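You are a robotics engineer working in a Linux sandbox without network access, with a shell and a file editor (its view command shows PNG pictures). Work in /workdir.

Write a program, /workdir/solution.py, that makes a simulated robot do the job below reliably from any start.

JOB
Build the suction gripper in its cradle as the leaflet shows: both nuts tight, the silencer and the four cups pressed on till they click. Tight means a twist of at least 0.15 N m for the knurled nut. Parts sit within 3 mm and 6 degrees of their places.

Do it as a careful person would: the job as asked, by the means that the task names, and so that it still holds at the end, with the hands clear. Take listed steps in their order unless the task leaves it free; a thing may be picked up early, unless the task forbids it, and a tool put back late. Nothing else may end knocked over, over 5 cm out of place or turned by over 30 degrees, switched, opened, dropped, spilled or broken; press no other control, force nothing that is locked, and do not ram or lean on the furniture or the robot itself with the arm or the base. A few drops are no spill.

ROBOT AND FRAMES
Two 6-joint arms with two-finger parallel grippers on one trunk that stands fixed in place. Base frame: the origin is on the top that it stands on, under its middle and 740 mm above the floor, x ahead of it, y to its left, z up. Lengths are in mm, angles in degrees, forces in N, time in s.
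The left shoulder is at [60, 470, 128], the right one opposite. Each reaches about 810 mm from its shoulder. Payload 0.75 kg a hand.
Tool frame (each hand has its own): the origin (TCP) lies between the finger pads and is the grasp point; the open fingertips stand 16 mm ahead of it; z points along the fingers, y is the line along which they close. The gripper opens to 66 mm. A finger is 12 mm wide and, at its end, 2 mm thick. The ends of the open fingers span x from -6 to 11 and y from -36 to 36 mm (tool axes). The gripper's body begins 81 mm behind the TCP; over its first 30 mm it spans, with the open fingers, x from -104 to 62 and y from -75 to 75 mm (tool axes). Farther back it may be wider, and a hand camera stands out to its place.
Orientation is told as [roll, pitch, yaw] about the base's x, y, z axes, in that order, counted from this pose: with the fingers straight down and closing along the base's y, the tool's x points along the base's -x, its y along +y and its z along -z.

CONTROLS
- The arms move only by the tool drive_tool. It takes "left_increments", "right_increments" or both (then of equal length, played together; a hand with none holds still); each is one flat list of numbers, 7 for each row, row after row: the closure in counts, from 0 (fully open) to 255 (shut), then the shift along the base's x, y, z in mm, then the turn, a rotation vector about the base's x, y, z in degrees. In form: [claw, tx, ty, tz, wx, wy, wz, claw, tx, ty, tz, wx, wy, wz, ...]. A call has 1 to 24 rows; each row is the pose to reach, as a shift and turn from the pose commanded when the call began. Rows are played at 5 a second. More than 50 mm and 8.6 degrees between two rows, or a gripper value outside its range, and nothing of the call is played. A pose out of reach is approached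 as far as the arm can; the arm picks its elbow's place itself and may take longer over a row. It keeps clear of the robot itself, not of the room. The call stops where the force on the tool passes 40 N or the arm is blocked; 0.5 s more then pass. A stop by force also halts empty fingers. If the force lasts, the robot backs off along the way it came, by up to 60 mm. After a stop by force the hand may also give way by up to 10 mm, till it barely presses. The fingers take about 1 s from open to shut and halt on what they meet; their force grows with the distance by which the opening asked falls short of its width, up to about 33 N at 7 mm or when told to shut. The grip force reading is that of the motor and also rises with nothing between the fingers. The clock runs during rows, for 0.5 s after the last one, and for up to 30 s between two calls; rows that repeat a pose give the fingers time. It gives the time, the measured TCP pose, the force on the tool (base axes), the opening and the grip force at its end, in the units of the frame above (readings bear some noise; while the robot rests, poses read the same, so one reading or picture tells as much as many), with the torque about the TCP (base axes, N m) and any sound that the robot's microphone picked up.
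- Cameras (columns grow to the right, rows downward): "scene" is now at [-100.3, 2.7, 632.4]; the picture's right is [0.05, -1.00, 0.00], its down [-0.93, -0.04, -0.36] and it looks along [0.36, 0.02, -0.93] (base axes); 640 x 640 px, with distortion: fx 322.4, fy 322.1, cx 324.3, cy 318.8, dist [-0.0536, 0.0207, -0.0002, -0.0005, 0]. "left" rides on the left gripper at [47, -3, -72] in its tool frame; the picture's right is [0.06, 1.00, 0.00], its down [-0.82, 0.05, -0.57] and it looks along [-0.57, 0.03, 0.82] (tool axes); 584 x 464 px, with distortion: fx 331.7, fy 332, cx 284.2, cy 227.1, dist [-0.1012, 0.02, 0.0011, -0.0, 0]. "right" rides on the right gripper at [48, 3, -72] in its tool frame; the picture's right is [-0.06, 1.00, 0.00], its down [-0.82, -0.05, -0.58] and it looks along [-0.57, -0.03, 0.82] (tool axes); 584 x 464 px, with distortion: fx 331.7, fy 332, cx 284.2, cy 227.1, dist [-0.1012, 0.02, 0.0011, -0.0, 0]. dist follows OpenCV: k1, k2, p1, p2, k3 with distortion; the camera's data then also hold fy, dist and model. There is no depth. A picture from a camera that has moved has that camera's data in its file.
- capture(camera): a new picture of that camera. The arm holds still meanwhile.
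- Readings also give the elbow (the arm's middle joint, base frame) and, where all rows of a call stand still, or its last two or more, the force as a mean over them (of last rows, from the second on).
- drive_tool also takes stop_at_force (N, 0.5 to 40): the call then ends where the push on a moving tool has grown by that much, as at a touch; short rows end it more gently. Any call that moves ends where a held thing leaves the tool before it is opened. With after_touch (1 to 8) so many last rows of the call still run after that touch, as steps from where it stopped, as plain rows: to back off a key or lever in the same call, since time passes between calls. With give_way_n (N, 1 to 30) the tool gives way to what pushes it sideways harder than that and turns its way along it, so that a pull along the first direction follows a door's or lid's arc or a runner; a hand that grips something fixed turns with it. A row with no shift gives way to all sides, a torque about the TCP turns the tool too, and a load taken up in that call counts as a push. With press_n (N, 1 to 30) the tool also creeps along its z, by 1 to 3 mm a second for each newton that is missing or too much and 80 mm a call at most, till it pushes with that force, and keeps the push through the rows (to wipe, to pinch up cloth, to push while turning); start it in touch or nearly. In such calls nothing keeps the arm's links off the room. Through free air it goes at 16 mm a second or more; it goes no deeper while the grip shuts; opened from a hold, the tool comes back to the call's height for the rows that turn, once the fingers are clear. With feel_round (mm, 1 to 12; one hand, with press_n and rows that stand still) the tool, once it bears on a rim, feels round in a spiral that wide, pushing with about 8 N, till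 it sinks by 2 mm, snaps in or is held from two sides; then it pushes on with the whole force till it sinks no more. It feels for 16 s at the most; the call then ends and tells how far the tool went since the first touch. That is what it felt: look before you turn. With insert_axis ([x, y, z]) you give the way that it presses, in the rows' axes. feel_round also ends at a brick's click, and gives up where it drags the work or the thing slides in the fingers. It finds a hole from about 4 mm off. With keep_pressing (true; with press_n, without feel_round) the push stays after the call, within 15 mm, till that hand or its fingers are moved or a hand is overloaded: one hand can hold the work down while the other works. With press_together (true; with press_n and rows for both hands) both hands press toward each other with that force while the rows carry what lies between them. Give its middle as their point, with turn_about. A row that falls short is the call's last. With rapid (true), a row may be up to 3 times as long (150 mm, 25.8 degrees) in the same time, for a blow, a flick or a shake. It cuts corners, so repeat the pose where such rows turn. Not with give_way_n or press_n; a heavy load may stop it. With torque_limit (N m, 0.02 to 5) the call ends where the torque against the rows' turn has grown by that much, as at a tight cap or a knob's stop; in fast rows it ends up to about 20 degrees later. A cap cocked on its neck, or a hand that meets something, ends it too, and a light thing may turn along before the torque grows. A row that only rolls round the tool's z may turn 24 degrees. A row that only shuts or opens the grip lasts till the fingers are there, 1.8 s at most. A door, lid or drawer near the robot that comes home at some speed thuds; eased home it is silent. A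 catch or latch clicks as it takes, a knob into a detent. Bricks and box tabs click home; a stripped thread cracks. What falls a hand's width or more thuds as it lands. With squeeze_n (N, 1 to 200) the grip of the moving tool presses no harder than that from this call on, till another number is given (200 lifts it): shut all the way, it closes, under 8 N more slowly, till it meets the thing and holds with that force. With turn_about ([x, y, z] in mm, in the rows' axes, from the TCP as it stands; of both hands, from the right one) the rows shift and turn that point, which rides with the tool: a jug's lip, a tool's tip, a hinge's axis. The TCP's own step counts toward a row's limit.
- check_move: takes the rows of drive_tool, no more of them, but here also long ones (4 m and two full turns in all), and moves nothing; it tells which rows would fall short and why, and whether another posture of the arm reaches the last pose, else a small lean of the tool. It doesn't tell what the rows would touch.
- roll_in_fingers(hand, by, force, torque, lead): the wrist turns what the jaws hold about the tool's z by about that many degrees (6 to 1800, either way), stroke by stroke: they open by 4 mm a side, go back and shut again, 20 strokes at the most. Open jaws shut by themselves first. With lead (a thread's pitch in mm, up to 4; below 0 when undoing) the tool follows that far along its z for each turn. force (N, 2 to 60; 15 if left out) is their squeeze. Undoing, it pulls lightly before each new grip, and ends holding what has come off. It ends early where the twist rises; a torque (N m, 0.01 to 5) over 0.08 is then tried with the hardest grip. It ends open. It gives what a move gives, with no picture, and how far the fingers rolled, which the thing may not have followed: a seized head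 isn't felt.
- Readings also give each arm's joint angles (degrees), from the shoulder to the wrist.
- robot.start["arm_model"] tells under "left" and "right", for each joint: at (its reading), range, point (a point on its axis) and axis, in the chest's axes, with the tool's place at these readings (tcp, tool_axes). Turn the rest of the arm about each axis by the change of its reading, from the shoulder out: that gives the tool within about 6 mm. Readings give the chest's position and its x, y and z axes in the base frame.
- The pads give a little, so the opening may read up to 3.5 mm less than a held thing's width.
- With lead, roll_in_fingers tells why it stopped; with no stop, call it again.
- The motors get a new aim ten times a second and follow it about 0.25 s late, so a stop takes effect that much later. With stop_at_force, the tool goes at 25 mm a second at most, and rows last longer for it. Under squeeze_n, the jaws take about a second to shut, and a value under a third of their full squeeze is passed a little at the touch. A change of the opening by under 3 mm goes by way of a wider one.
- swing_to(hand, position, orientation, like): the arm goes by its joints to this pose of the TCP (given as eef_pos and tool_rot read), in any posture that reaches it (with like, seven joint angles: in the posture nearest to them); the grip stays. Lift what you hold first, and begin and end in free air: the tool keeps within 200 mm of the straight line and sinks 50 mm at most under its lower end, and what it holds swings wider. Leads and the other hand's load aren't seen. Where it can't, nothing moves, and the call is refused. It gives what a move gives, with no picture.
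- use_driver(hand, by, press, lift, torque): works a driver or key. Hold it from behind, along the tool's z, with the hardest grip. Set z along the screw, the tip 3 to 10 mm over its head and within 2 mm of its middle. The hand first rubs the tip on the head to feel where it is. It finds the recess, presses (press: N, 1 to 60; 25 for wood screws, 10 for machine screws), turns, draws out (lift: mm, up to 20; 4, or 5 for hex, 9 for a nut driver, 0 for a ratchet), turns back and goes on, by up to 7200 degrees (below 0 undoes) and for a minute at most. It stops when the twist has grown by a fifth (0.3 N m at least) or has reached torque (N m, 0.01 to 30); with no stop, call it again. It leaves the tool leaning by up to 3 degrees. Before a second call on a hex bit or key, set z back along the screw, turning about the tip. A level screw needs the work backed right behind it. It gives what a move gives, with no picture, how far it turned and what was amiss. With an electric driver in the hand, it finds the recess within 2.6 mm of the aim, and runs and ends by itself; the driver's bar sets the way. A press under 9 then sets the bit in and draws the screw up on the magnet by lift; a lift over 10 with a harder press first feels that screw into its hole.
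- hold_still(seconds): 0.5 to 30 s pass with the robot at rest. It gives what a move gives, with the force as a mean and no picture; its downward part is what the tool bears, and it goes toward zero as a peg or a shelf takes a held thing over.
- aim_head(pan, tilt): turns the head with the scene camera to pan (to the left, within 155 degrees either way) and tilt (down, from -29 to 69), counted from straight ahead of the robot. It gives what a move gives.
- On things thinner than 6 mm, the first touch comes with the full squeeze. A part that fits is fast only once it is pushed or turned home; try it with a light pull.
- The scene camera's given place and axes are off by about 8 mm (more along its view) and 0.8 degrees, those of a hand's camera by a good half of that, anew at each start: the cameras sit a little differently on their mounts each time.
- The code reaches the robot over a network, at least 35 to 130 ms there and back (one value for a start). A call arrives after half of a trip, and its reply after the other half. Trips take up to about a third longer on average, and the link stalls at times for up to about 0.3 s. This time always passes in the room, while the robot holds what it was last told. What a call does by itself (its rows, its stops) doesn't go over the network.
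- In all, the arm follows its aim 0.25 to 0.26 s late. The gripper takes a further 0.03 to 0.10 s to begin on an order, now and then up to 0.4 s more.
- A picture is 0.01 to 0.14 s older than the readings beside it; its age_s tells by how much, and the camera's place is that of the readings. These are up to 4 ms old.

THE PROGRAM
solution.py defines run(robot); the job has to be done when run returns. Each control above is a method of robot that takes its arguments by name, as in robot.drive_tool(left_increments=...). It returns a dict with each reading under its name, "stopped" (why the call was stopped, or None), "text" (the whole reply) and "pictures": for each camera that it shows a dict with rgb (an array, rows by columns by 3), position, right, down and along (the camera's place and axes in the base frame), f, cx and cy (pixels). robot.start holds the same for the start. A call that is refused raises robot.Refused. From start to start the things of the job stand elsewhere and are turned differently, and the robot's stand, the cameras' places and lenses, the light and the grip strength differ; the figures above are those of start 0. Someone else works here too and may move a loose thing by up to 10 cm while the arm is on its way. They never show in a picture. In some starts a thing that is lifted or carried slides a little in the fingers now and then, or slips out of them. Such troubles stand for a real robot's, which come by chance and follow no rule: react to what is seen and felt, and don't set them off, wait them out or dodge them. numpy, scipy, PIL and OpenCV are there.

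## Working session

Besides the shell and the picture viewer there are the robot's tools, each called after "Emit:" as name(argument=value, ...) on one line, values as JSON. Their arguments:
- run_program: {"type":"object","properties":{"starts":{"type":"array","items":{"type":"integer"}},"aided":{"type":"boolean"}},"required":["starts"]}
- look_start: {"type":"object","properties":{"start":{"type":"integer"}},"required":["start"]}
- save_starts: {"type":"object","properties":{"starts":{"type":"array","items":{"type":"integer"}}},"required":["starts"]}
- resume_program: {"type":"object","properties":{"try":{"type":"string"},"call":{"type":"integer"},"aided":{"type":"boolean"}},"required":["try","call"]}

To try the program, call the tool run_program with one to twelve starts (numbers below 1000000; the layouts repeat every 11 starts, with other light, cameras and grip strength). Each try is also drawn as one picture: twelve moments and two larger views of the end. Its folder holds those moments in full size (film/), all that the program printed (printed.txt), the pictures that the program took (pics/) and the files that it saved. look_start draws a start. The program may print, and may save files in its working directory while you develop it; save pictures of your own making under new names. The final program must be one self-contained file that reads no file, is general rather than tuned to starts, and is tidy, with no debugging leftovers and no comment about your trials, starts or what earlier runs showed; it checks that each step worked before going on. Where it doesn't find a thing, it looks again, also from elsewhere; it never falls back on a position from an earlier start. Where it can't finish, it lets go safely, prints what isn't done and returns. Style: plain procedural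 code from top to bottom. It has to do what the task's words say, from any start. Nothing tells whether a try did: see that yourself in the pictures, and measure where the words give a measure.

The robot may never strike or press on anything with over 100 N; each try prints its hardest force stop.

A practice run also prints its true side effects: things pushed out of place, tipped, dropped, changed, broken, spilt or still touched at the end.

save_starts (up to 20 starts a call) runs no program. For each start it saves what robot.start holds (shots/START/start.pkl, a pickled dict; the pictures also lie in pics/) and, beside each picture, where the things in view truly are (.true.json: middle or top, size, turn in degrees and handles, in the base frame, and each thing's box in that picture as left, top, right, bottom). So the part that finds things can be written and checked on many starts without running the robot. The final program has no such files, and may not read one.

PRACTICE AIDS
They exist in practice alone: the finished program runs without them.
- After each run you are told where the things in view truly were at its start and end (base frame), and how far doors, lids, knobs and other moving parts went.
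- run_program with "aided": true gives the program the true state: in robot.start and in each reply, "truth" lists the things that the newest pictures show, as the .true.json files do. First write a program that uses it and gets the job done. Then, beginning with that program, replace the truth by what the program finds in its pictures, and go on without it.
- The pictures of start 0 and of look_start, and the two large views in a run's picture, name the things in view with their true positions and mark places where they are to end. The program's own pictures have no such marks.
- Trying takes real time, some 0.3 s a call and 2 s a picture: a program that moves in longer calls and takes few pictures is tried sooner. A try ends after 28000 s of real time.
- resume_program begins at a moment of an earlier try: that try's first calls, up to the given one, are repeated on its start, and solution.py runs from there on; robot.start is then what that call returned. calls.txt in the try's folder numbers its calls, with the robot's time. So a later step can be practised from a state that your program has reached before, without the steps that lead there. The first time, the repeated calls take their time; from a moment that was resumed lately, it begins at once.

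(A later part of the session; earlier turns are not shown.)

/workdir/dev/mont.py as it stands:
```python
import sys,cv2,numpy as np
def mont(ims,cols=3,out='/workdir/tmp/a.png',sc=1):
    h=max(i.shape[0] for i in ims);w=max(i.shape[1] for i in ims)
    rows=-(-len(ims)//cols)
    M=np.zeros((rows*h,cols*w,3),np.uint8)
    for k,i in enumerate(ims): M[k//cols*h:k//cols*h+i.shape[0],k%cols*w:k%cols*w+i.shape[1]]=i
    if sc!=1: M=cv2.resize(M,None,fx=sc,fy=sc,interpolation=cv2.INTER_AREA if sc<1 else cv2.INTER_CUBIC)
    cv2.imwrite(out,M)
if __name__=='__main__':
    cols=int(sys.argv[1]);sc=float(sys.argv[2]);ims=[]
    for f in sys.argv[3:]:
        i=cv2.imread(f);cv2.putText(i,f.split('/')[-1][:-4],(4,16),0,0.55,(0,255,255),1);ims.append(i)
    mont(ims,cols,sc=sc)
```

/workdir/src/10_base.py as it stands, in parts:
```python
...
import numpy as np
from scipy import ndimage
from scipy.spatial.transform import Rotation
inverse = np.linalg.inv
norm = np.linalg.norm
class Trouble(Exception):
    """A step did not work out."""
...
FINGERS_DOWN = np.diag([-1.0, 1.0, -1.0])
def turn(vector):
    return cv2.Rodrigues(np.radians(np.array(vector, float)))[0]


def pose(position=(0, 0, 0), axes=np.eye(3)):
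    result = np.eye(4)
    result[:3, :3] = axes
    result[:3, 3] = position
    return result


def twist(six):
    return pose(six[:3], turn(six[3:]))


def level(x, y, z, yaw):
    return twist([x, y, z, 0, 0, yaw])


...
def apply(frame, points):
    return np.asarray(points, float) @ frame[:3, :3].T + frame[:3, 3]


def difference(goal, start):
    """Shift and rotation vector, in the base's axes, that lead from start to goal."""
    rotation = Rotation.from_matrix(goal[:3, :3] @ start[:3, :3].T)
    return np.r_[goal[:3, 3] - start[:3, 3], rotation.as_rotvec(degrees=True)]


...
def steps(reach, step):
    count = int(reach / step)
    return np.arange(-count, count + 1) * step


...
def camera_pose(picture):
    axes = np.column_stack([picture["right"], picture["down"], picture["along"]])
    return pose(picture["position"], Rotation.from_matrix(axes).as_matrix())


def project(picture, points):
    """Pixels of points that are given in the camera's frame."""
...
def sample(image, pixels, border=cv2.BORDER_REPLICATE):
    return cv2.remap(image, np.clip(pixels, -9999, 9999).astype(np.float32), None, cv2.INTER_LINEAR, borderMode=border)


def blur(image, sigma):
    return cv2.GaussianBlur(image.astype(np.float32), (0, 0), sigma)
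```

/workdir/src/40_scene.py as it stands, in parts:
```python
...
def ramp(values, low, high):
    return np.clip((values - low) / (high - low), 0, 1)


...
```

```bash
cd /workdir; cat > src/20_shapes.py <<'EOF'
# ---------------------------------------------------------------- shapes of the things

# A shape is a set of convex solids, which hide what lies behind them, and a set of edge samples.
# An edge sample is a row: point (3), tangent (3), cue, and whether it counts only as part of the outline.
# The cue tells what the picture has more of on the tangent's left.
DARK, EITHER, BLUE, RED, BRASS = range(5)

# Round parts: (radius, height) from the foot up.
PROFILES = {
    "stem": [(6.2, 0), (7, 0.8), (7, 9), (5, 9.01), (5, 37.5), (4.2, 39.5), (3, 39.51), (3, 46), (2.4, 47)],
    "cup": [(7.5, 0), (7.5, 12), (10.5, 15), (8, 18.5), (12.5, 23), (12.5, 24)],
    "nut": [(7.5, 0), (7.5, 9), (11.8, 9.01), (11.8, 19.5), (11.3, 20)],
    "silencer": [(9, 0), (9, 6), (8, 6.01), (8, 28.7), (6.8, 30)],
}
CUES = {"stem": BRASS, "cup": RED, "nut": DARK, "silencer": EITHER}
BORES = [(x, y) for x in (-68, 68) for y in (-17.5, 17.5)]
STUDS = [(-30, 0), (30, 0)]
PLATE_HOLES = [(x, y, 5.55) for x, y in BORES] + [(x, y, 3.62) for x, y in STUDS] + [(0, 0, 6.26)]
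BODY_UNDERSIDE, BODY_TOP, BORE_DEPTH, STUD_TOP, NIPPLE_TOP = 24.0, 40.0, 9.0, 52.5, 55.0
PLATE_THICKNESS = 6.0
CRADLE_BED, CRADLE_RIM = 39.0, 47.0
FINGERTIP = 16.0


def edge_rows(points, tangents, cue, outline):
    count = len(points)
    return np.column_stack([points, np.broadcast_to(tangents, (count, 3)), np.full(count, cue), np.full(count, outline)])


def ring(x, y, z, radius, cue, outline=False, count=None):
    angles = np.linspace(0, 2 * np.pi, count or int(8 + 3 * radius), endpoint=False)
    c, s = np.cos(angles), np.sin(angles)
    return edge_rows(np.column_stack([x + radius * c, y + radius * s, z + 0 * c]), np.column_stack([-s, c, 0 * c]), cue, outline)


def line(start, end, cue, outline=False, spacing=4.0):
    span = np.subtract(end, start)
    count = max(1, round(norm(span) / spacing))
    return edge_rows(start + (np.arange(count)[:, None] + 0.5) / count * span, span / norm(span), cue, outline)


def rectangle(xs, ys, z, cue, outline=False):
    corners = [(xs[0], ys[0], z), (xs[1], ys[0], z), (xs[1], ys[1], z), (xs[0], ys[1], z)]
    return np.vstack([line(corners[i - 1], corners[i], cue, outline) for i in range(4)])


def solid(corners):
    corners = np.array(corners, float)
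    centre = (corners.min(0) + corners.max(0)) / 2
    return SimpleNamespace(faces=np.unique(ConvexHull(corners).equations.round(5), axis=0), corners=corners,
                           centre=centre, radius=norm(corners - centre, axis=1).max())


def block(xs, ys, zs):
    return solid(list(product(xs, ys, zs)))


def turned_solids(x, y, profile):
    return [solid(np.vstack([ring(x, y, z, radius, DARK, count=20)[:, :3] for radius, z in ends]))
            for ends in zip(profile, profile[1:]) if ends[1][1] - ends[0][1] > 0.1]


def make_shape(solids, edges, profile=(), cue=EITHER):
    return SimpleNamespace(solids=solids, edges=np.vstack(edges), profile=profile, cue=cue)


def turned_shape(kind):
    profile, cue = PROFILES[kind], CUES[kind]
    edges = [ring(0, 0, z, radius, cue, outline=True) for radius, z in profile]
    return make_shape(turned_solids(0, 0, profile), edges, profile, cue)


def flanks(shape, eye):
    """The edge samples along which the sight from the eye grazes a round part."""
    found = []
    for (r0, z0), (r1, z1) in zip(shape.profile, shape.profile[1:]):
        cosine = (r0 + (r1 - r0) / (z1 - z0) * (eye[2] - z0)) / max(norm(eye[:2]), 1e-6)
        if z1 - z0 > 1.5 and abs(cosine) < 1:
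            for angle in np.arctan2(eye[1], eye[0]) + np.arccos(cosine) * np.array([-1, 1]):
                c, s = np.cos(angle), np.sin(angle)
                found.append(line((r0 * c, r0 * s, z0), (r1 * c, r1 * s, z1), shape.cue, True, 2.0))
    return found


def body_shape():
    solids = [block((-80, 80), (-27, 27), (BODY_UNDERSIDE, BODY_TOP))]
    solids += turned_solids(0, 0, [(30, 0), (30, BODY_UNDERSIDE)])
    solids += turned_solids(0, 0, [(5.6, BODY_TOP), (5.6, BODY_TOP + 6), (4, BODY_TOP + 6.01), (4, NIPPLE_TOP)])
    for x, y in STUDS:
        solids += turned_solids(x, y, [(3, BODY_TOP), (3, STUD_TOP)])
    edges = [rectangle((-79.75, 79.75), (-26.8, 26.8), BODY_TOP, BLUE)]
    return make_shape(solids, edges + [ring(x, y, BODY_TOP, 7.25, DARK) for x, y in BORES])


def plate_shape():
    edges = [rectangle((-79.75, 79.75), (-26.8, 26.8), PLATE_THICKNESS, EITHER)]
    edges += [ring(x, y, PLATE_THICKNESS, radius, DARK) for x, y, radius in PLATE_HOLES]
    return make_shape([block((-80, 80), (-27, 27), (0, PLATE_THICKNESS))], edges)


def cradle_shape(g=(98, 44, 8, 35.5, 89.5, 47, 30, 37, 12, 4.1)):
    solids = [block((-g[0], g[0]), (-g[1], g[1]), (0, g[2]))]
    edges = [rectangle((-g[0], g[0]), (-g[1], g[1]), z, DARK, outline=True) for z in (0, g[2])]
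    for xs in ((58, g[4]), (-g[4], -58)):
        solids.append(block(xs, (-g[3], g[3]), (g[2], g[5])))
        edges.append(rectangle(xs, (-g[3], g[3]), g[5], DARK, outline=True))
    edges += [ring(x, y, g[8], g[9], EITHER, count=12) for x in (-g[6], g[6]) for y in (-g[7], g[7])]
    return make_shape(solids, edges)


def holder_shape():
    return make_shape([block((-89, 89), (-21, 21), (0, 14))], [rectangle((-89, 89), (-21, 21), 14, DARK)])


def finger_shape(opening):
    solids, edges = [], []
    for side in (-1, 1):
        def at(x, y, z):
            return x, side * (y + opening / 2), z

        solids.append(solid([at(x, y, FINGERTIP) for x in (-1, 8.8) for y in (0, 1.9)]
                            + [at(x, y, -55) for x in (-26.8, 22.9) for y in (7.1, 33.6)]))
        solids.append(solid([at(x, y, z) for x in (-20, 23) for y in (6, 60) for z in (-60, -33)]))
        for start, end in (((8, -0.07, 16), (1, -0.07, 16)), ((-2.52, 0.29, 12), (-21.32, 5.61, -40)),
                           ((14.9, 15.68, -15), (9.54, 3.57, 12))):
            edges.append(line(*(at(*start), at(*end))[::side], DARK, spacing=1.6))
    return make_shape(solids, edges)


SHAPES = {kind: turned_shape(kind) for kind in PROFILES}
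SHAPES.update(body=body_shape(), plate=plate_shape(), cradle=cradle_shape(), holder=holder_shape())


def crossed(solids, eye, points, margin=0.0, beyond=1.0):
    """Whether the sight from the eye to each point meets a solid; beyond > 1 carries it on past the point."""
    rays = points - eye
    met = np.zeros(len(points), bool)
    for body in solids:
        near = norm(np.cross(rays, body.centre - eye), axis=1) < (body.radius + 2) * norm(rays, axis=1)
        room = margin - body.faces[:, :3] @ eye - body.faces[:, 3]
        rate = rays[near] @ body.faces[:, :3].T
        rate[abs(rate) < 1e-9] = 1e-9
        enter = np.where(rate < 0, room / rate, 0).max(1, initial=0)
        leave = np.where(rate > 0, room / rate, beyond).min(1, initial=beyond)
        met[near] |= enter < leave
    return met


EOF
sed -i 's/^from scipy import ndimage/from scipy import ndimage\nfrom scipy.spatial import ConvexHull/' src/10_base.py
cat > src/30_belief.py <<'EOF'
# ---------------------------------------------------------------- the arms' kinematics

JOINTS = [0, 1, 3, 4, 5, 6]


def chain(arm, joints):
    """The tool's pose at these joint angles, with a point on each joint's axis and that axis."""
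    frame, points, axes = arm.chest, [], []
    for point, axis, angle in zip(arm.points, arm.axes, joints - arm.model_joints):
        points.append(apply(frame, point))
        axes.append(frame[:3, :3] @ axis)
        rotation = turn(axis * angle)
        frame = frame @ pose(point - rotation @ point, rotation)
    return frame @ arm.model_tool, np.array(points), np.array(axes)


def forward(arm, joints):
    return chain(arm, joints)[0]


def jacobian(arm, joints, point=(0, 0, 0)):
    """Shift of a point of the tool, and the tool's turn, for a degree of each joint."""
    tool, points, axes = chain(arm, joints)
    return np.vstack([np.radians(np.cross(axes, apply(tool, point) - points)).T, axes.T])


def solve_joints(arm, goal, seed):
    joints = np.array(seed, float)
    for _ in range(40):
        error = difference(goal, forward(arm, joints))
        if abs(error).max() < 0.002:
            return joints
        change = np.linalg.lstsq(jacobian(arm, joints), error, rcond=1e-4)[0]
        joints += change * min(1, 20 / abs(change).max())
    raise Trouble("a pose is out of the arm's reach")


# ---------------------------------------------------------------- what is known, and how well

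JOINT_DOUBT = [0.8, 0.8, 0.8, 2.5, 2.0, 2.5]
MOUNT_DOUBT = [3.0, 3.0, 4.0, 0.5, 0.5, 0.5]
READING_NOISE = [0.025, 0.03, 0.035, 0.05, 0.05, 0.06]


def add_unknowns(job, doubts):
    slot = np.arange(len(doubts)) + len(job.mean)
    job.mean = np.r_[job.mean, np.zeros(len(doubts))]
    job.cov = np.pad(job.cov, (0, len(doubts)))
    add_doubt(job, slot, doubts)
    return slot


def add_doubt(job, slot, doubts):
    job.cov[slot, slot] += np.square(doubts)


def reset_unknowns(job, slot, doubts):
    job.mean[slot] = job.cov[slot, :] = job.cov[:, slot] = 0
    add_doubt(job, slot, doubts)


def where(job, thing, state=None):
    """The true pose of a thing, or of an arm's tool, as far as it is known."""
    state = job.mean if state is None else state
    if thing is None:
        return np.eye(4)
    if thing.kind == "arm":
        return forward(thing, thing.joints + state[thing.slot] + state[thing.noise_slot])
    return where(job, thing.carrier, state) @ thing.pivot @ twist(state[thing.slot]) @ thing.from_pivot


def eye_pose(job, arm, state=None):
    state = job.mean if state is None else state
    return where(job, arm, state) @ arm.mount @ twist(state[arm.mount_slot])


def believe(job, thing, at, doubts, carrier=None, pivot=None):
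    """Take a thing to be at that pose from now on, riding on its carrier, with doubts in the pivot's axes."""
    pivot = at if pivot is None else pivot
    thing.carrier, thing.pivot, thing.from_pivot = carrier, inverse(where(job, carrier)) @ pivot, inverse(pivot) @ at
    reset_unknowns(job, thing.slot, doubts)


def add_thing(job, kind, at, doubts):
    slot = job.spare_slots.pop() if job.spare_slots else add_unknowns(job, doubts)
    thing = SimpleNamespace(kind=kind, shape=SHAPES[kind], slot=slot)
    believe(job, thing, at, doubts)
    job.things.append(thing)
    return thing


def forget(job, thing):
    job.things = [other for other in job.things if other is not thing]
    job.spare_slots.append(thing.slot)


def unknowns_of(thing):
    if thing is None:
        return []
    if thing.kind == "arm":
        return [*thing.slot, *thing.noise_slot, *thing.mount_slot]
    return [*thing.slot, *unknowns_of(thing.carrier)]


def take_readings(job, reply):
    """Keep each arm's joint angles, as they best agree with both the pose and the angles read."""
    for arm in job.arms:
        turned = Rotation.from_euler("xyz", reply[f"{arm.side}_tool_rot"], degrees=True).as_matrix()
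        read = pose(reply[f"{arm.side}_eef_pos"], turned @ FINGERS_DOWN)
        joints = np.array(reply[f"{arm.side}_joint angles"], float)[JOINTS]
        weights = 1 / np.array([0.15, 0.15, 0.15, 0.07, 0.07, 0.07] + [0.04] * 6)
        rows = np.vstack([jacobian(arm, joints), np.eye(6)]) * weights[:, None]
        errors = np.r_[difference(read, forward(arm, joints)), np.zeros(6)] * weights
        joints += np.linalg.lstsq(rows, errors, rcond=None)[0]
        # The errors of the readings change a little with the posture.
        add_doubt(job, arm.slot, np.full(6, 0.007 * np.sqrt(max(abs(joints - arm.joints)[:3].max() - 1, 0))))
        arm.joints = joints
        arm.opening = reply[f"{arm.side}_width"]
        arm.force = np.array(reply[f"{arm.side}_wrist_force"])


def make_arm(job, side):
    start = job.robot.start
    model = start["arm_model"][side]
    axes = np.array(model["axis"])[JOINTS]
    joints = np.array(model["at"])[JOINTS]
    arm = SimpleNamespace(
        kind="arm", side=side, chest=pose(np.round(start["chest position"])), points=np.array(model["point"])[JOINTS],
        axes=axes / norm(axes, axis=1)[:, None], limits=np.array(model["range"])[JOINTS], model_joints=joints,
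        model_tool=pose(model["tcp"], Rotation.from_matrix(np.transpose(model["tool_axes"])).as_matrix()),
        joints=joints, aim=joints, sag=np.zeros(6), claw=0.0, held=None, slot=add_unknowns(job, JOINT_DOUBT),
        noise_slot=add_unknowns(job, READING_NOISE), mount_slot=add_unknowns(job, MOUNT_DOUBT))
    arm.shoulder = apply(arm.chest, arm.points[1])
    arm.mount = inverse(forward(arm, joints)) @ camera_pose(start["pictures"][side])
    return arm


def make_job(robot):
    job = SimpleNamespace(robot=robot, mean=np.zeros(0), cov=np.zeros((0, 0)), spare_slots=[], things=[])
    job.arms = [make_arm(job, side) for side in ("left", "right")]
    take_readings(job, robot.start)
    return job


EOF
cat > src/50_look.py <<'EOF'
# ---------------------------------------------------------------- close looks by the hand cameras

def take_view(job, arm):
    picture = job.robot.capture(camera=arm.side)["pictures"][arm.side]
    red, green, blue = cv2.split(blur(picture["rgb"], 0.7))
    light = (red + green + blue) / 3
    arm.shape = finger_shape(arm.opening)
    return SimpleNamespace(arm=arm, picture=picture, cues=[-light, light, blue - red, red - green, red - blue])


def to_pixels(job, view, thing, points, state):
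    return project(view.picture, apply(inverse(eye_pose(job, view.arm, state)) @ where(job, thing, state), points))


def visible_edges(job, view, thing, state):
    """The thing's edge samples that the view should show, with their pixels and their normals in the picture."""
    at, eye = where(job, thing, state), eye_pose(job, view.arm, state)[:3, 3]
    local_eye, solids = apply(inverse(at), eye), thing.shape.solids
    edges = np.vstack([thing.shape.edges, *flanks(thing.shape, local_eye)])
    points = edges[:, :3]
    leftward = np.cross(edges[:, 3:6], points - local_eye)
    leftward *= 0.3 / (norm(leftward, axis=1)[:, None] + 1e-9)
    left, right = (crossed(solids, local_eye, points + side * leftward, beyond=9) for side in (1, -1))
    outline = edges[:, 7] > 0
    edges[outline & right, 3:6] *= -1
    shown = ~outline | (left != right)
    if thing.kind != "arm":
        shown &= ~crossed(solids, local_eye, points, margin=-0.25)
    for other in job.things + [view.arm]:
        back = inverse(where(job, other, state))
        if other is not thing and (other is view.arm or norm(apply(back, at[:3, 3])) < 150):
            margin = 0.6 if other is view.arm or other.kind in PROFILES else -0.8
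            shown &= ~crossed(other.shape.solids, apply(back, eye), apply(back @ at, points), margin)
    pixels = to_pixels(job, view, thing, points, state)
    along = to_pixels(job, view, thing, points + 0.05 * edges[:, 3:6], state) - pixels
    normals = along[:, ::-1] * [1, -1] / (norm(along, axis=1)[:, None] + 1e-12)
    shown &= ((pixels > 4) & (pixels < np.array(view.cues[0].shape[::-1]) - 5)).all(1)
    return SimpleNamespace(thing=thing, points=points[shown], cues=edges[shown, 6].astype(int), pixels=pixels[shown],
                           normals=normals[shown])


def pixel_slopes(job, view, edges, state):
    """How the pixels of the edge samples move with each unknown."""
    slopes = np.zeros((*edges.pixels.shape, len(state)))
    for index in set(unknowns_of(view.arm) + unknowns_of(edges.thing)):
        nudged = state.copy()
        nudged[index] += 0.01
        slopes[..., index] = (to_pixels(job, view, edges.thing, edges.points, nudged) - edges.pixels) / 0.01
    return slopes


def nearest_edges(view, edges, reach):
    """For each sample, how far along its normal the picture has such an edge, and how clear that is."""
    offsets = steps(reach + 1, 0.5)
    spots_along = edges.pixels[:, None] + offsets[None, :, None] * edges.normals[:, None]
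    sideways = (edges.normals[:, ::-1] * [1, -1])[:, None]
    rise = np.zeros((len(edges.cues), len(offsets) - 2))
    for cue in set(edges.cues):
        rows = edges.cues == cue
        values = sum(sample(view.cues[cue], spots_along[rows] + k * sideways[rows]) for k in (-1, 0, 1)) / 3
        change = values[:, 2:] - values[:, :-2]
        rise[rows] = abs(change) if cue == EITHER else change
    crest = (rise[:, 1:-1] >= rise[:, :-2]) & (rise[:, 1:-1] > rise[:, 2:])
    merit = np.where(crest, np.minimum(rise[:, 1:-1], 25), 0) * np.exp(-0.5 * (offsets[2:-2] / reach) ** 2)
    best = merit.argmax(1)
    before, top, after = (rise[np.arange(len(best)), best + k] for k in range(3))
    between = np.clip(0.25 * (before - after) / np.minimum(before - 2 * top + after, -1e-6), -0.5, 0.5)
    return offsets[best + 2] + between, np.where(merit.max(1) > 0, ramp(top, 1.2, 7), 0)


def likely_states(job, view, thing, count=4):
    """Search the range of the doubts for the states in which the thing's edges best meet the picture's."""
    edges = visible_edges(job, view, thing, job.mean)
    if len(edges.cues) < 8:
        return []
    values, vectors = np.linalg.eigh(job.cov)
    root = vectors * np.sqrt(np.maximum(values, 0))
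    motion = pixel_slopes(job, view, edges, job.mean) @ root
    _, sizes, modes = np.linalg.svd(np.einsum("nc,nck->nk", edges.normals, motion), full_matrices=False)
    sizes = sizes[:6] * np.sqrt(2 / len(edges.cues))
    if sizes[0] < 1:
        return [(job.mean, 4.0)]
    step = 2.0
    while np.prod(2 * np.floor(3.2 * sizes / step) + 1) > 30000:
        step *= 1.1
    grid = np.array(list(product(*(steps(3.2, step / max(size, 1e-6)) for size in sizes))))
    grid = grid[norm(grid, axis=1) < 3.8]
    score = -0.004 * (grid ** 2).sum(1)
    chosen = np.unique(np.linspace(0, len(edges.cues) - 1, 110).astype(int))
    for cue in set(edges.cues[chosen]):
        rows = chosen[edges.cues[chosen] == cue]
        slope = np.stack(np.gradient(blur(view.cues[cue], step / 2))[::-1], -1)
        slope /= norm(slope, axis=-1, keepdims=True) + 6 / step
        shifts = np.einsum("nck,gk->gnc", motion[rows] @ modes[:6].T, grid, optimize=True)
        met = sample(slope, edges.pixels[rows] + shifts, cv2.BORDER_CONSTANT)
        across = (met * edges.normals[rows]).sum(-1)
        aslant = abs((met[..., ::-1] * edges.normals[rows] * [1, -1]).sum(-1))
        score += np.maximum((abs(across) if cue == EITHER else across) - aslant, 0).sum(1) / len(chosen)
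    states = []
    while len(states) < count and np.isfinite(score).any():
        best = grid[score.argmax()]
        states.append((job.mean + root @ modes[:6].T @ best, 2 + 1.3 * step))
        score[norm((grid - best) * sizes, axis=1) < 2.5 * step] = -np.inf
    return states


def fit_edges(job, view, thing, state, reach):
    """An iterated Kalman update by the thing's edges; gives the state, its covariance and the share of edges met."""
    cov, share = job.cov, 0.0
    for reach in [*np.geomspace(reach, 2.0, 5), 2.0]:
        edges = visible_edges(job, view, thing, state)
        if len(edges.cues) < 8:
            return job.mean, job.cov, 0.0
        offsets, clarity = nearest_edges(view, edges, reach)
        slopes = np.einsum("nc,nck->nk", edges.normals, pixel_slopes(job, view, edges, state))
        measured, misses = offsets + slopes @ (state - job.mean), offsets
        for tolerance in (reach, reach / 2, reach / 4):
            # Neighbouring samples err alike, so all of them count as a few; blur may also swell the whole outline.
            weights = clarity / (1 + (misses / tolerance) ** 2) * min(4, 200 / len(offsets))
            swelling = weights / (weights.sum() + 10)
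            weighted = (slopes - swelling @ slopes).T * weights
            cov = np.linalg.solve(np.eye(len(state)) + job.cov @ weighted @ slopes, job.cov)
            state = job.mean + cov @ weighted @ measured
            misses = measured - slopes @ (state - job.mean)
            misses -= swelling @ misses
        share = np.sum(np.sqrt(clarity) * np.exp(-0.5 * (misses / 0.7) ** 2)) / max(len(misses), 20)
    return state, (cov + cov.T) / 2, share


def recognise(job, view, thing, least=0.55):
    """Look for the thing in the view. If it is there, learn from where it shows."""
    best = (job.mean, job.cov, 0.0)
    for state, reach in likely_states(job, view, thing):
        best = max(best, fit_edges(job, view, thing, state, reach), key=lambda fit: fit[2])
        if best[2] > 0.8:
            break
    if best[2] >= least:
        job.mean, job.cov = best[:2]
    return best[2] >= least


def look(job, arm, *things):
    """Take a picture with the arm's camera and tell, for each thing, whether it is about where it is believed to be."""
    view = take_view(job, arm)
    seen = [recognise(job, view, thing) for thing in things]
    reset_unknowns(job, arm.noise_slot, READING_NOISE)
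    return seen


EOF
cat > dev/off.py <<'EOF'
# offline helpers: load the sources, replay logged pictures
import pickle,json,sys,glob,time
sys.path.insert(0,'/workdir/dev')
from mont import mont
exec(compile(''.join(open(f).read() for f in sorted(glob.glob('/workdir/src/*.py'))),'/workdir/tmp/all.py','exec'))
open('/workdir/tmp/all.py','w').write(''.join(open(f).read() for f in sorted(glob.glob('/workdir/src/*.py'))))
np.set_printoptions(precision=2,suppress=True,linewidth=170)
class Fake:
    def __init__(s,start): s.start=start
    def capture(s,camera): return s.shot
def shots(run):
    L=pickle.load(open(f'/workdir/runs/{run}/log.pkl','rb'));out=[]
    for n,k,o in L:
        if 'left_eef_pos' in o: last=o
        if n.startswith('capture') and k['camera']!='scene': out.append((n[8:],k['camera'],last,o))
    return L[0][2],out
def setview(job,shot):
    tag,h,last,o=shot;take_readings(job,last);job.robot.shot=o;arm=job.arms[h=='right'];reset_unknowns(job,arm.noise_slot,READING_NOISE);return take_view(job,arm)
def overlay(job,view,things,state=None,z=3,size=130,gam=.7):
    state=job.mean if state is None else state
    E=[visible_edges(job,view,t,state) for t in things]
    rgb=(255*(view.picture['rgb'][:,:,::-1]/255.)**gam).astype(np.uint8)
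    P=np.vstack([e.pixels for e in E]);c=(P.min(0)+P.max(0))/2 if len(P) else np.array([292,200])
    need=np.ptp(P,axis=0).max()+30 if len(P) else 460
    z=min(z*size/max(need,size*.7),5);W=int(size*3);o=c-W/z/2
    im=cv2.warpAffine(rgb,np.array([[z,0,-o[0]*z],[0,z,-o[1]*z]]),(W,W),flags=cv2.INTER_CUBIC)
    for e in E:
        if not len(e.cues): continue
        off,cl=nearest_edges(view,e,2.)
        for p,a,b in zip((e.pixels-o)*z,off,cl): cv2.circle(im,tuple(np.rint(p*8).astype(int).tolist()),7,(0,255,0) if abs(a)<.9 and b>.2 else (255,0,255),-1,cv2.LINE_AA,3)
    return im
EOF
cat > dev/t1.py <<'EOF'
exec(open('/workdir/dev/off.py').read())
st,S3=shots('003_start7');_,S4=shots('004_start7');_,S5=shots('005_start7')
job=make_job(Fake(st));N={'gripper body':'body','retaining plate':'plate','cup stem':'stem','suction cup':'cup','knurled nut':'nut','exhaust silencer':'silencer'}
for t in st['truth']:
    if t['name'] in N: add_thing(job,N[t['name']],level(*t['centre'][:2],t['foot_top_z'][0],t['yaw']),[.4,.4,.2,.05,.05,.4])
cr=add_thing(job,'cradle',level(135.8,52,0,-90),[3,3,.1,.05,.05,1])
ims=[];OBS=[]
for sh in S3+S4[2:]+S5[:24:2]:
    t0=time.time();v=setview(job,sh);arm=v.arm;txt=''
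    for th in [arm]+sorted(job.things,key=lambda t:norm(where(job,t)[:3,3]-where(job,arm)[:3,3])):
        if th is arm or norm(where(job,th)[:3,3]-eye_pose(job,arm)[:3,3])<(330 if th is cr else 250):
            ok=recognise(job,v,th,.45);n=len(visible_edges(job,v,th,job.mean).cues)
            if n>8: txt+=f' {th.kind}:{fit_edges(job,v,th,job.mean,2)[2]:.2f}'+('' if ok else '!')
            if th is not arm and n>25 and th.kind not in('body','plate'): ims.append((th.kind,overlay(job,v,[th])));OBS.append((sh,th))
    print(sh[0],sh[1],txt,round(time.time()-t0,1))
for a in job.arms: print(job.mean[a.slot],job.mean[a.mount_slot],np.sqrt(job.cov[a.slot,a.slot]))
sel=[]
for k,ix in dict(stem=[1,6],cup=[1,-1],nut=[-1,2],silencer=[0,1],cradle=[0,3]).items(): sel+=[[i for kk,i in ims if kk==k][j] for j in ix]
mont(sel,5)
job.robot=None;pickle.dump((job,OBS),open('/workdir/tmp/t1.pkl','wb'))
EOF
cd dev; time python3 t1.py
```

```text
plate left  arm:0.87 plate:0.97 0.6
plate left  arm:0.96 plate:0.87 cradle:0.73 0.6
body left  arm:0.96 body:0.97 plate:0.83 cradle:0.70 0.5
body left  arm:0.92 body:0.97 plate:0.81 cradle:0.67 0.5
body left  arm:0.96 body:0.95 cradle:0.63 0.4
cradle left  arm:0.84 cradle:0.73 0.3
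cradle left  arm:0.93 cradle:0.58 0.3
cradle left  arm:0.96 cradle:0.62 cup:0.82 nut:0.89 cup:0.78 0.9
sil right  arm:0.89 silencer:0.86 nut:0.88 cup:0.62 cup:0.74 1.3
nut right  arm:0.84 nut:0.78 nut:0.87 cup:0.63 cup:0.61 cup:0.71 1.3
cups right  arm:0.94 cup:0.82 cup:0.80 cup:0.97 cup:0.76 stem:0.62 stem:0.57 nut:0.86 silencer:0.17! stem:0.06! 1.7
stems right  arm:0.97 stem:0.64 stem:0.50 stem:0.64 stem:0.49 1.1
cradle left  arm:0.76 cradle:0.58 0.4
body left  arm:0.79 body:0.88 cradle:0.72 0.4
sil right  arm:0.96 silencer:0.65 cup:0.54 nut:0.64 0.8
nut right  arm:0.97 cup:0.79 nut:0.81 cup:0.57 nut:0.82 1.1
stem right  arm:0.97 stem:0.54 stem:0.56 stem:0.57 cup:0.92 stem:0.62 cup:0.58 1.3
cup right  arm:0.77 nut:0.78 cup:0.71 cup:0.61 nut:0.80 cup:0.70 cup:0.60 stem:0.40! 1.4
cradle right  arm:0.92 cradle:0.57 0.5
retaining plate left  arm:0.95 plate:0.97 0.3
retaining plate left  arm:0.93 plate:0.97 body:0.75 0.4
retaining plate left  arm:0.99 plate:0.98 body:0.55 0.4
retaining plate left  arm:0.94 plate:0.96 body:0.79 0.4
retaining plate left  arm:0.82 plate:0.97 0.3
retaining plate left  arm:0.93 plate:0.97 0.3
gripper body left  arm:0.87 body:0.98 plate:0.98 cradle:1.00 0.5
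gripper body left  arm:0.92 body:0.95 cradle:0.83 0.4
gripper body left  arm:0.92 body:0.93 plate:0.80 cradle:0.83 0.5
gripper body left  arm:0.91 body:0.95 plate:0.79 cradle:0.68 0.5
gripper body left  arm:0.94 body:0.93 plate:0.83 0.4
gripper body left  arm:0.88 body:0.97 cradle:0.99 0.4
[-0.37  0.15 -0.05 -0.27  0.74 -3.57] [ 2.31  1.45  4.17 -0.22 -0.02 -0.23] [0.06 0.06 0.06 0.05 0.06 0.08]
[-0.49  0.08 -0.2   0.7   1.09 -1.91] [ 1.98 -0.22 -0.41 -0.48  0.07  0.82] [0.07 0.08 0.09 0.1  0.09 0.11]
real	0m20.420s
user	0m39.652s
sys	0m0.306s
```

View /workdir/tmp/a.png

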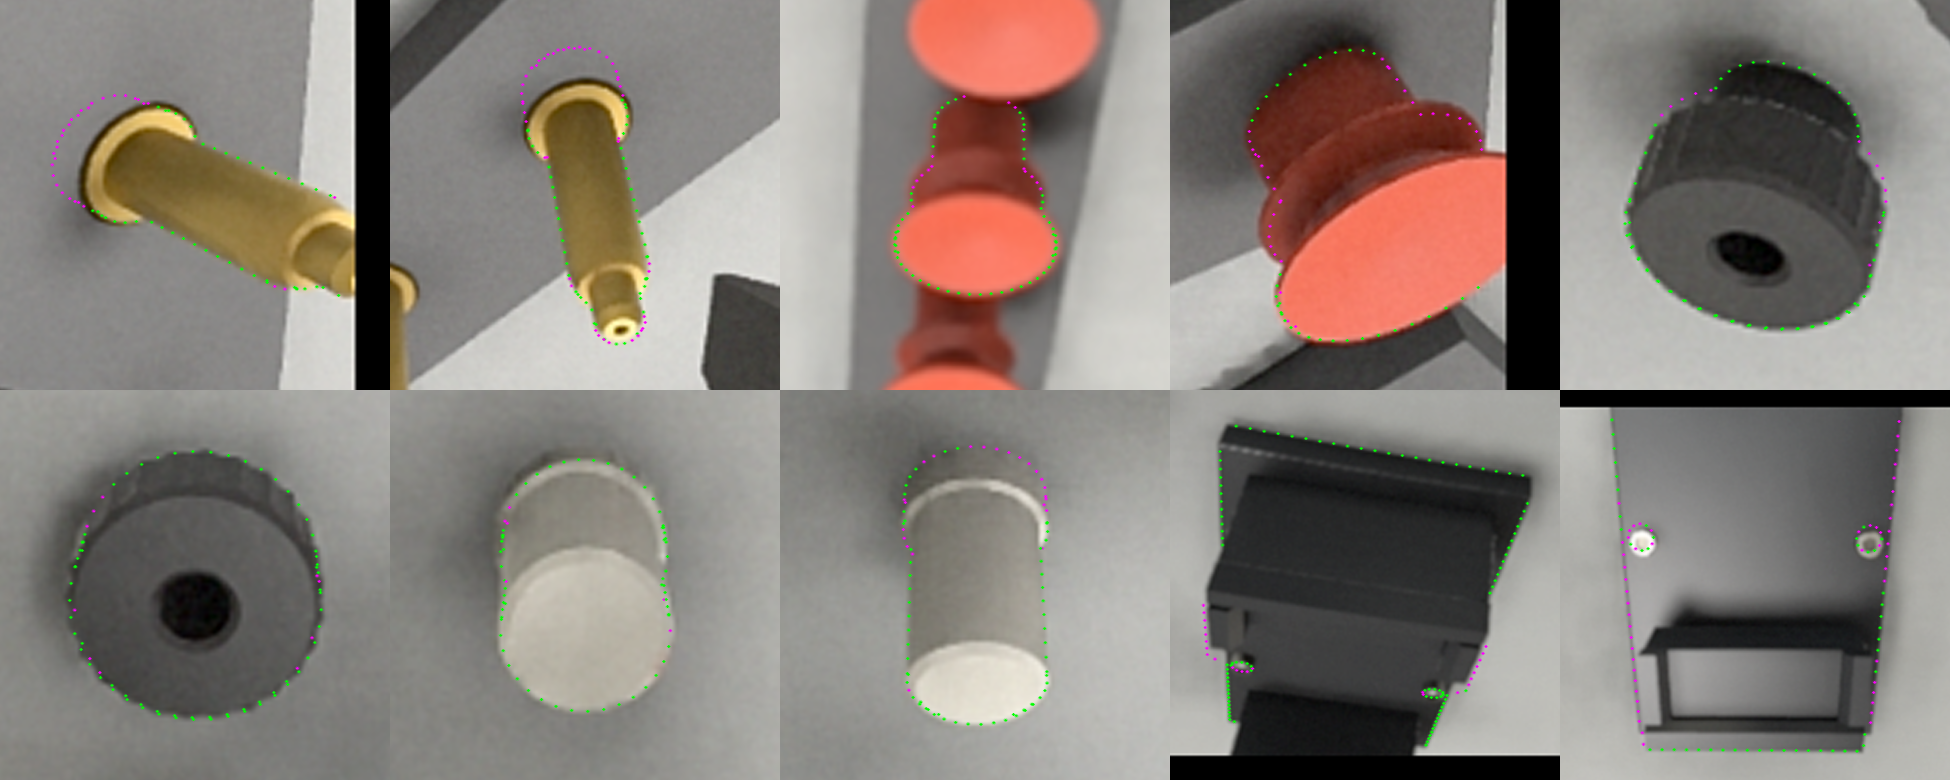

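```bash
cd /workdir; ls; ls src dev runs tmp; wc -l src/* dev/*
```

```text
dev
pics
runs
shots
solution.py
src
start0
tmp
dev:
c1.py
c2.py
c3.py
c4.py
c5.py
c6.py
f1.py
g1.py
mont.py
off.py
plot.py
s1.py
t1.py
v0.py
xkin.py
xlib.py

runs:
002_start7
003_start7
004_start7
005_start0
005_start1
005_start6
005_start7
006_start7
008_start0

src:
10_base.py
20_shapes.py
30_belief.py
40_scene.py
50_look.py

tmp:
a.png
all.py
b.png
c1.pkl
c2.pkl
c4.pkl
o2.txt
t.py
t1.pkl
  109 src/10_base.py
  148 src/20_shapes.py
  144 src/30_belief.py
  161 src/40_scene.py
  149 src/50_look.py
   31 dev/c1.py
   14 dev/c2.py
   30 dev/c3.py
   24 dev/c4.py
   36 dev/c5.py
    8 dev/c6.py
   20 dev/f1.py
   20 dev/g1.py
   13 dev/mont.py
   31 dev/off.py
   25 dev/plot.py
   22 dev/s1.py
   20 dev/t1.py
   90 dev/v0.py
   16 dev/xkin.py
   25 dev/xlib.py
 1136 total
```

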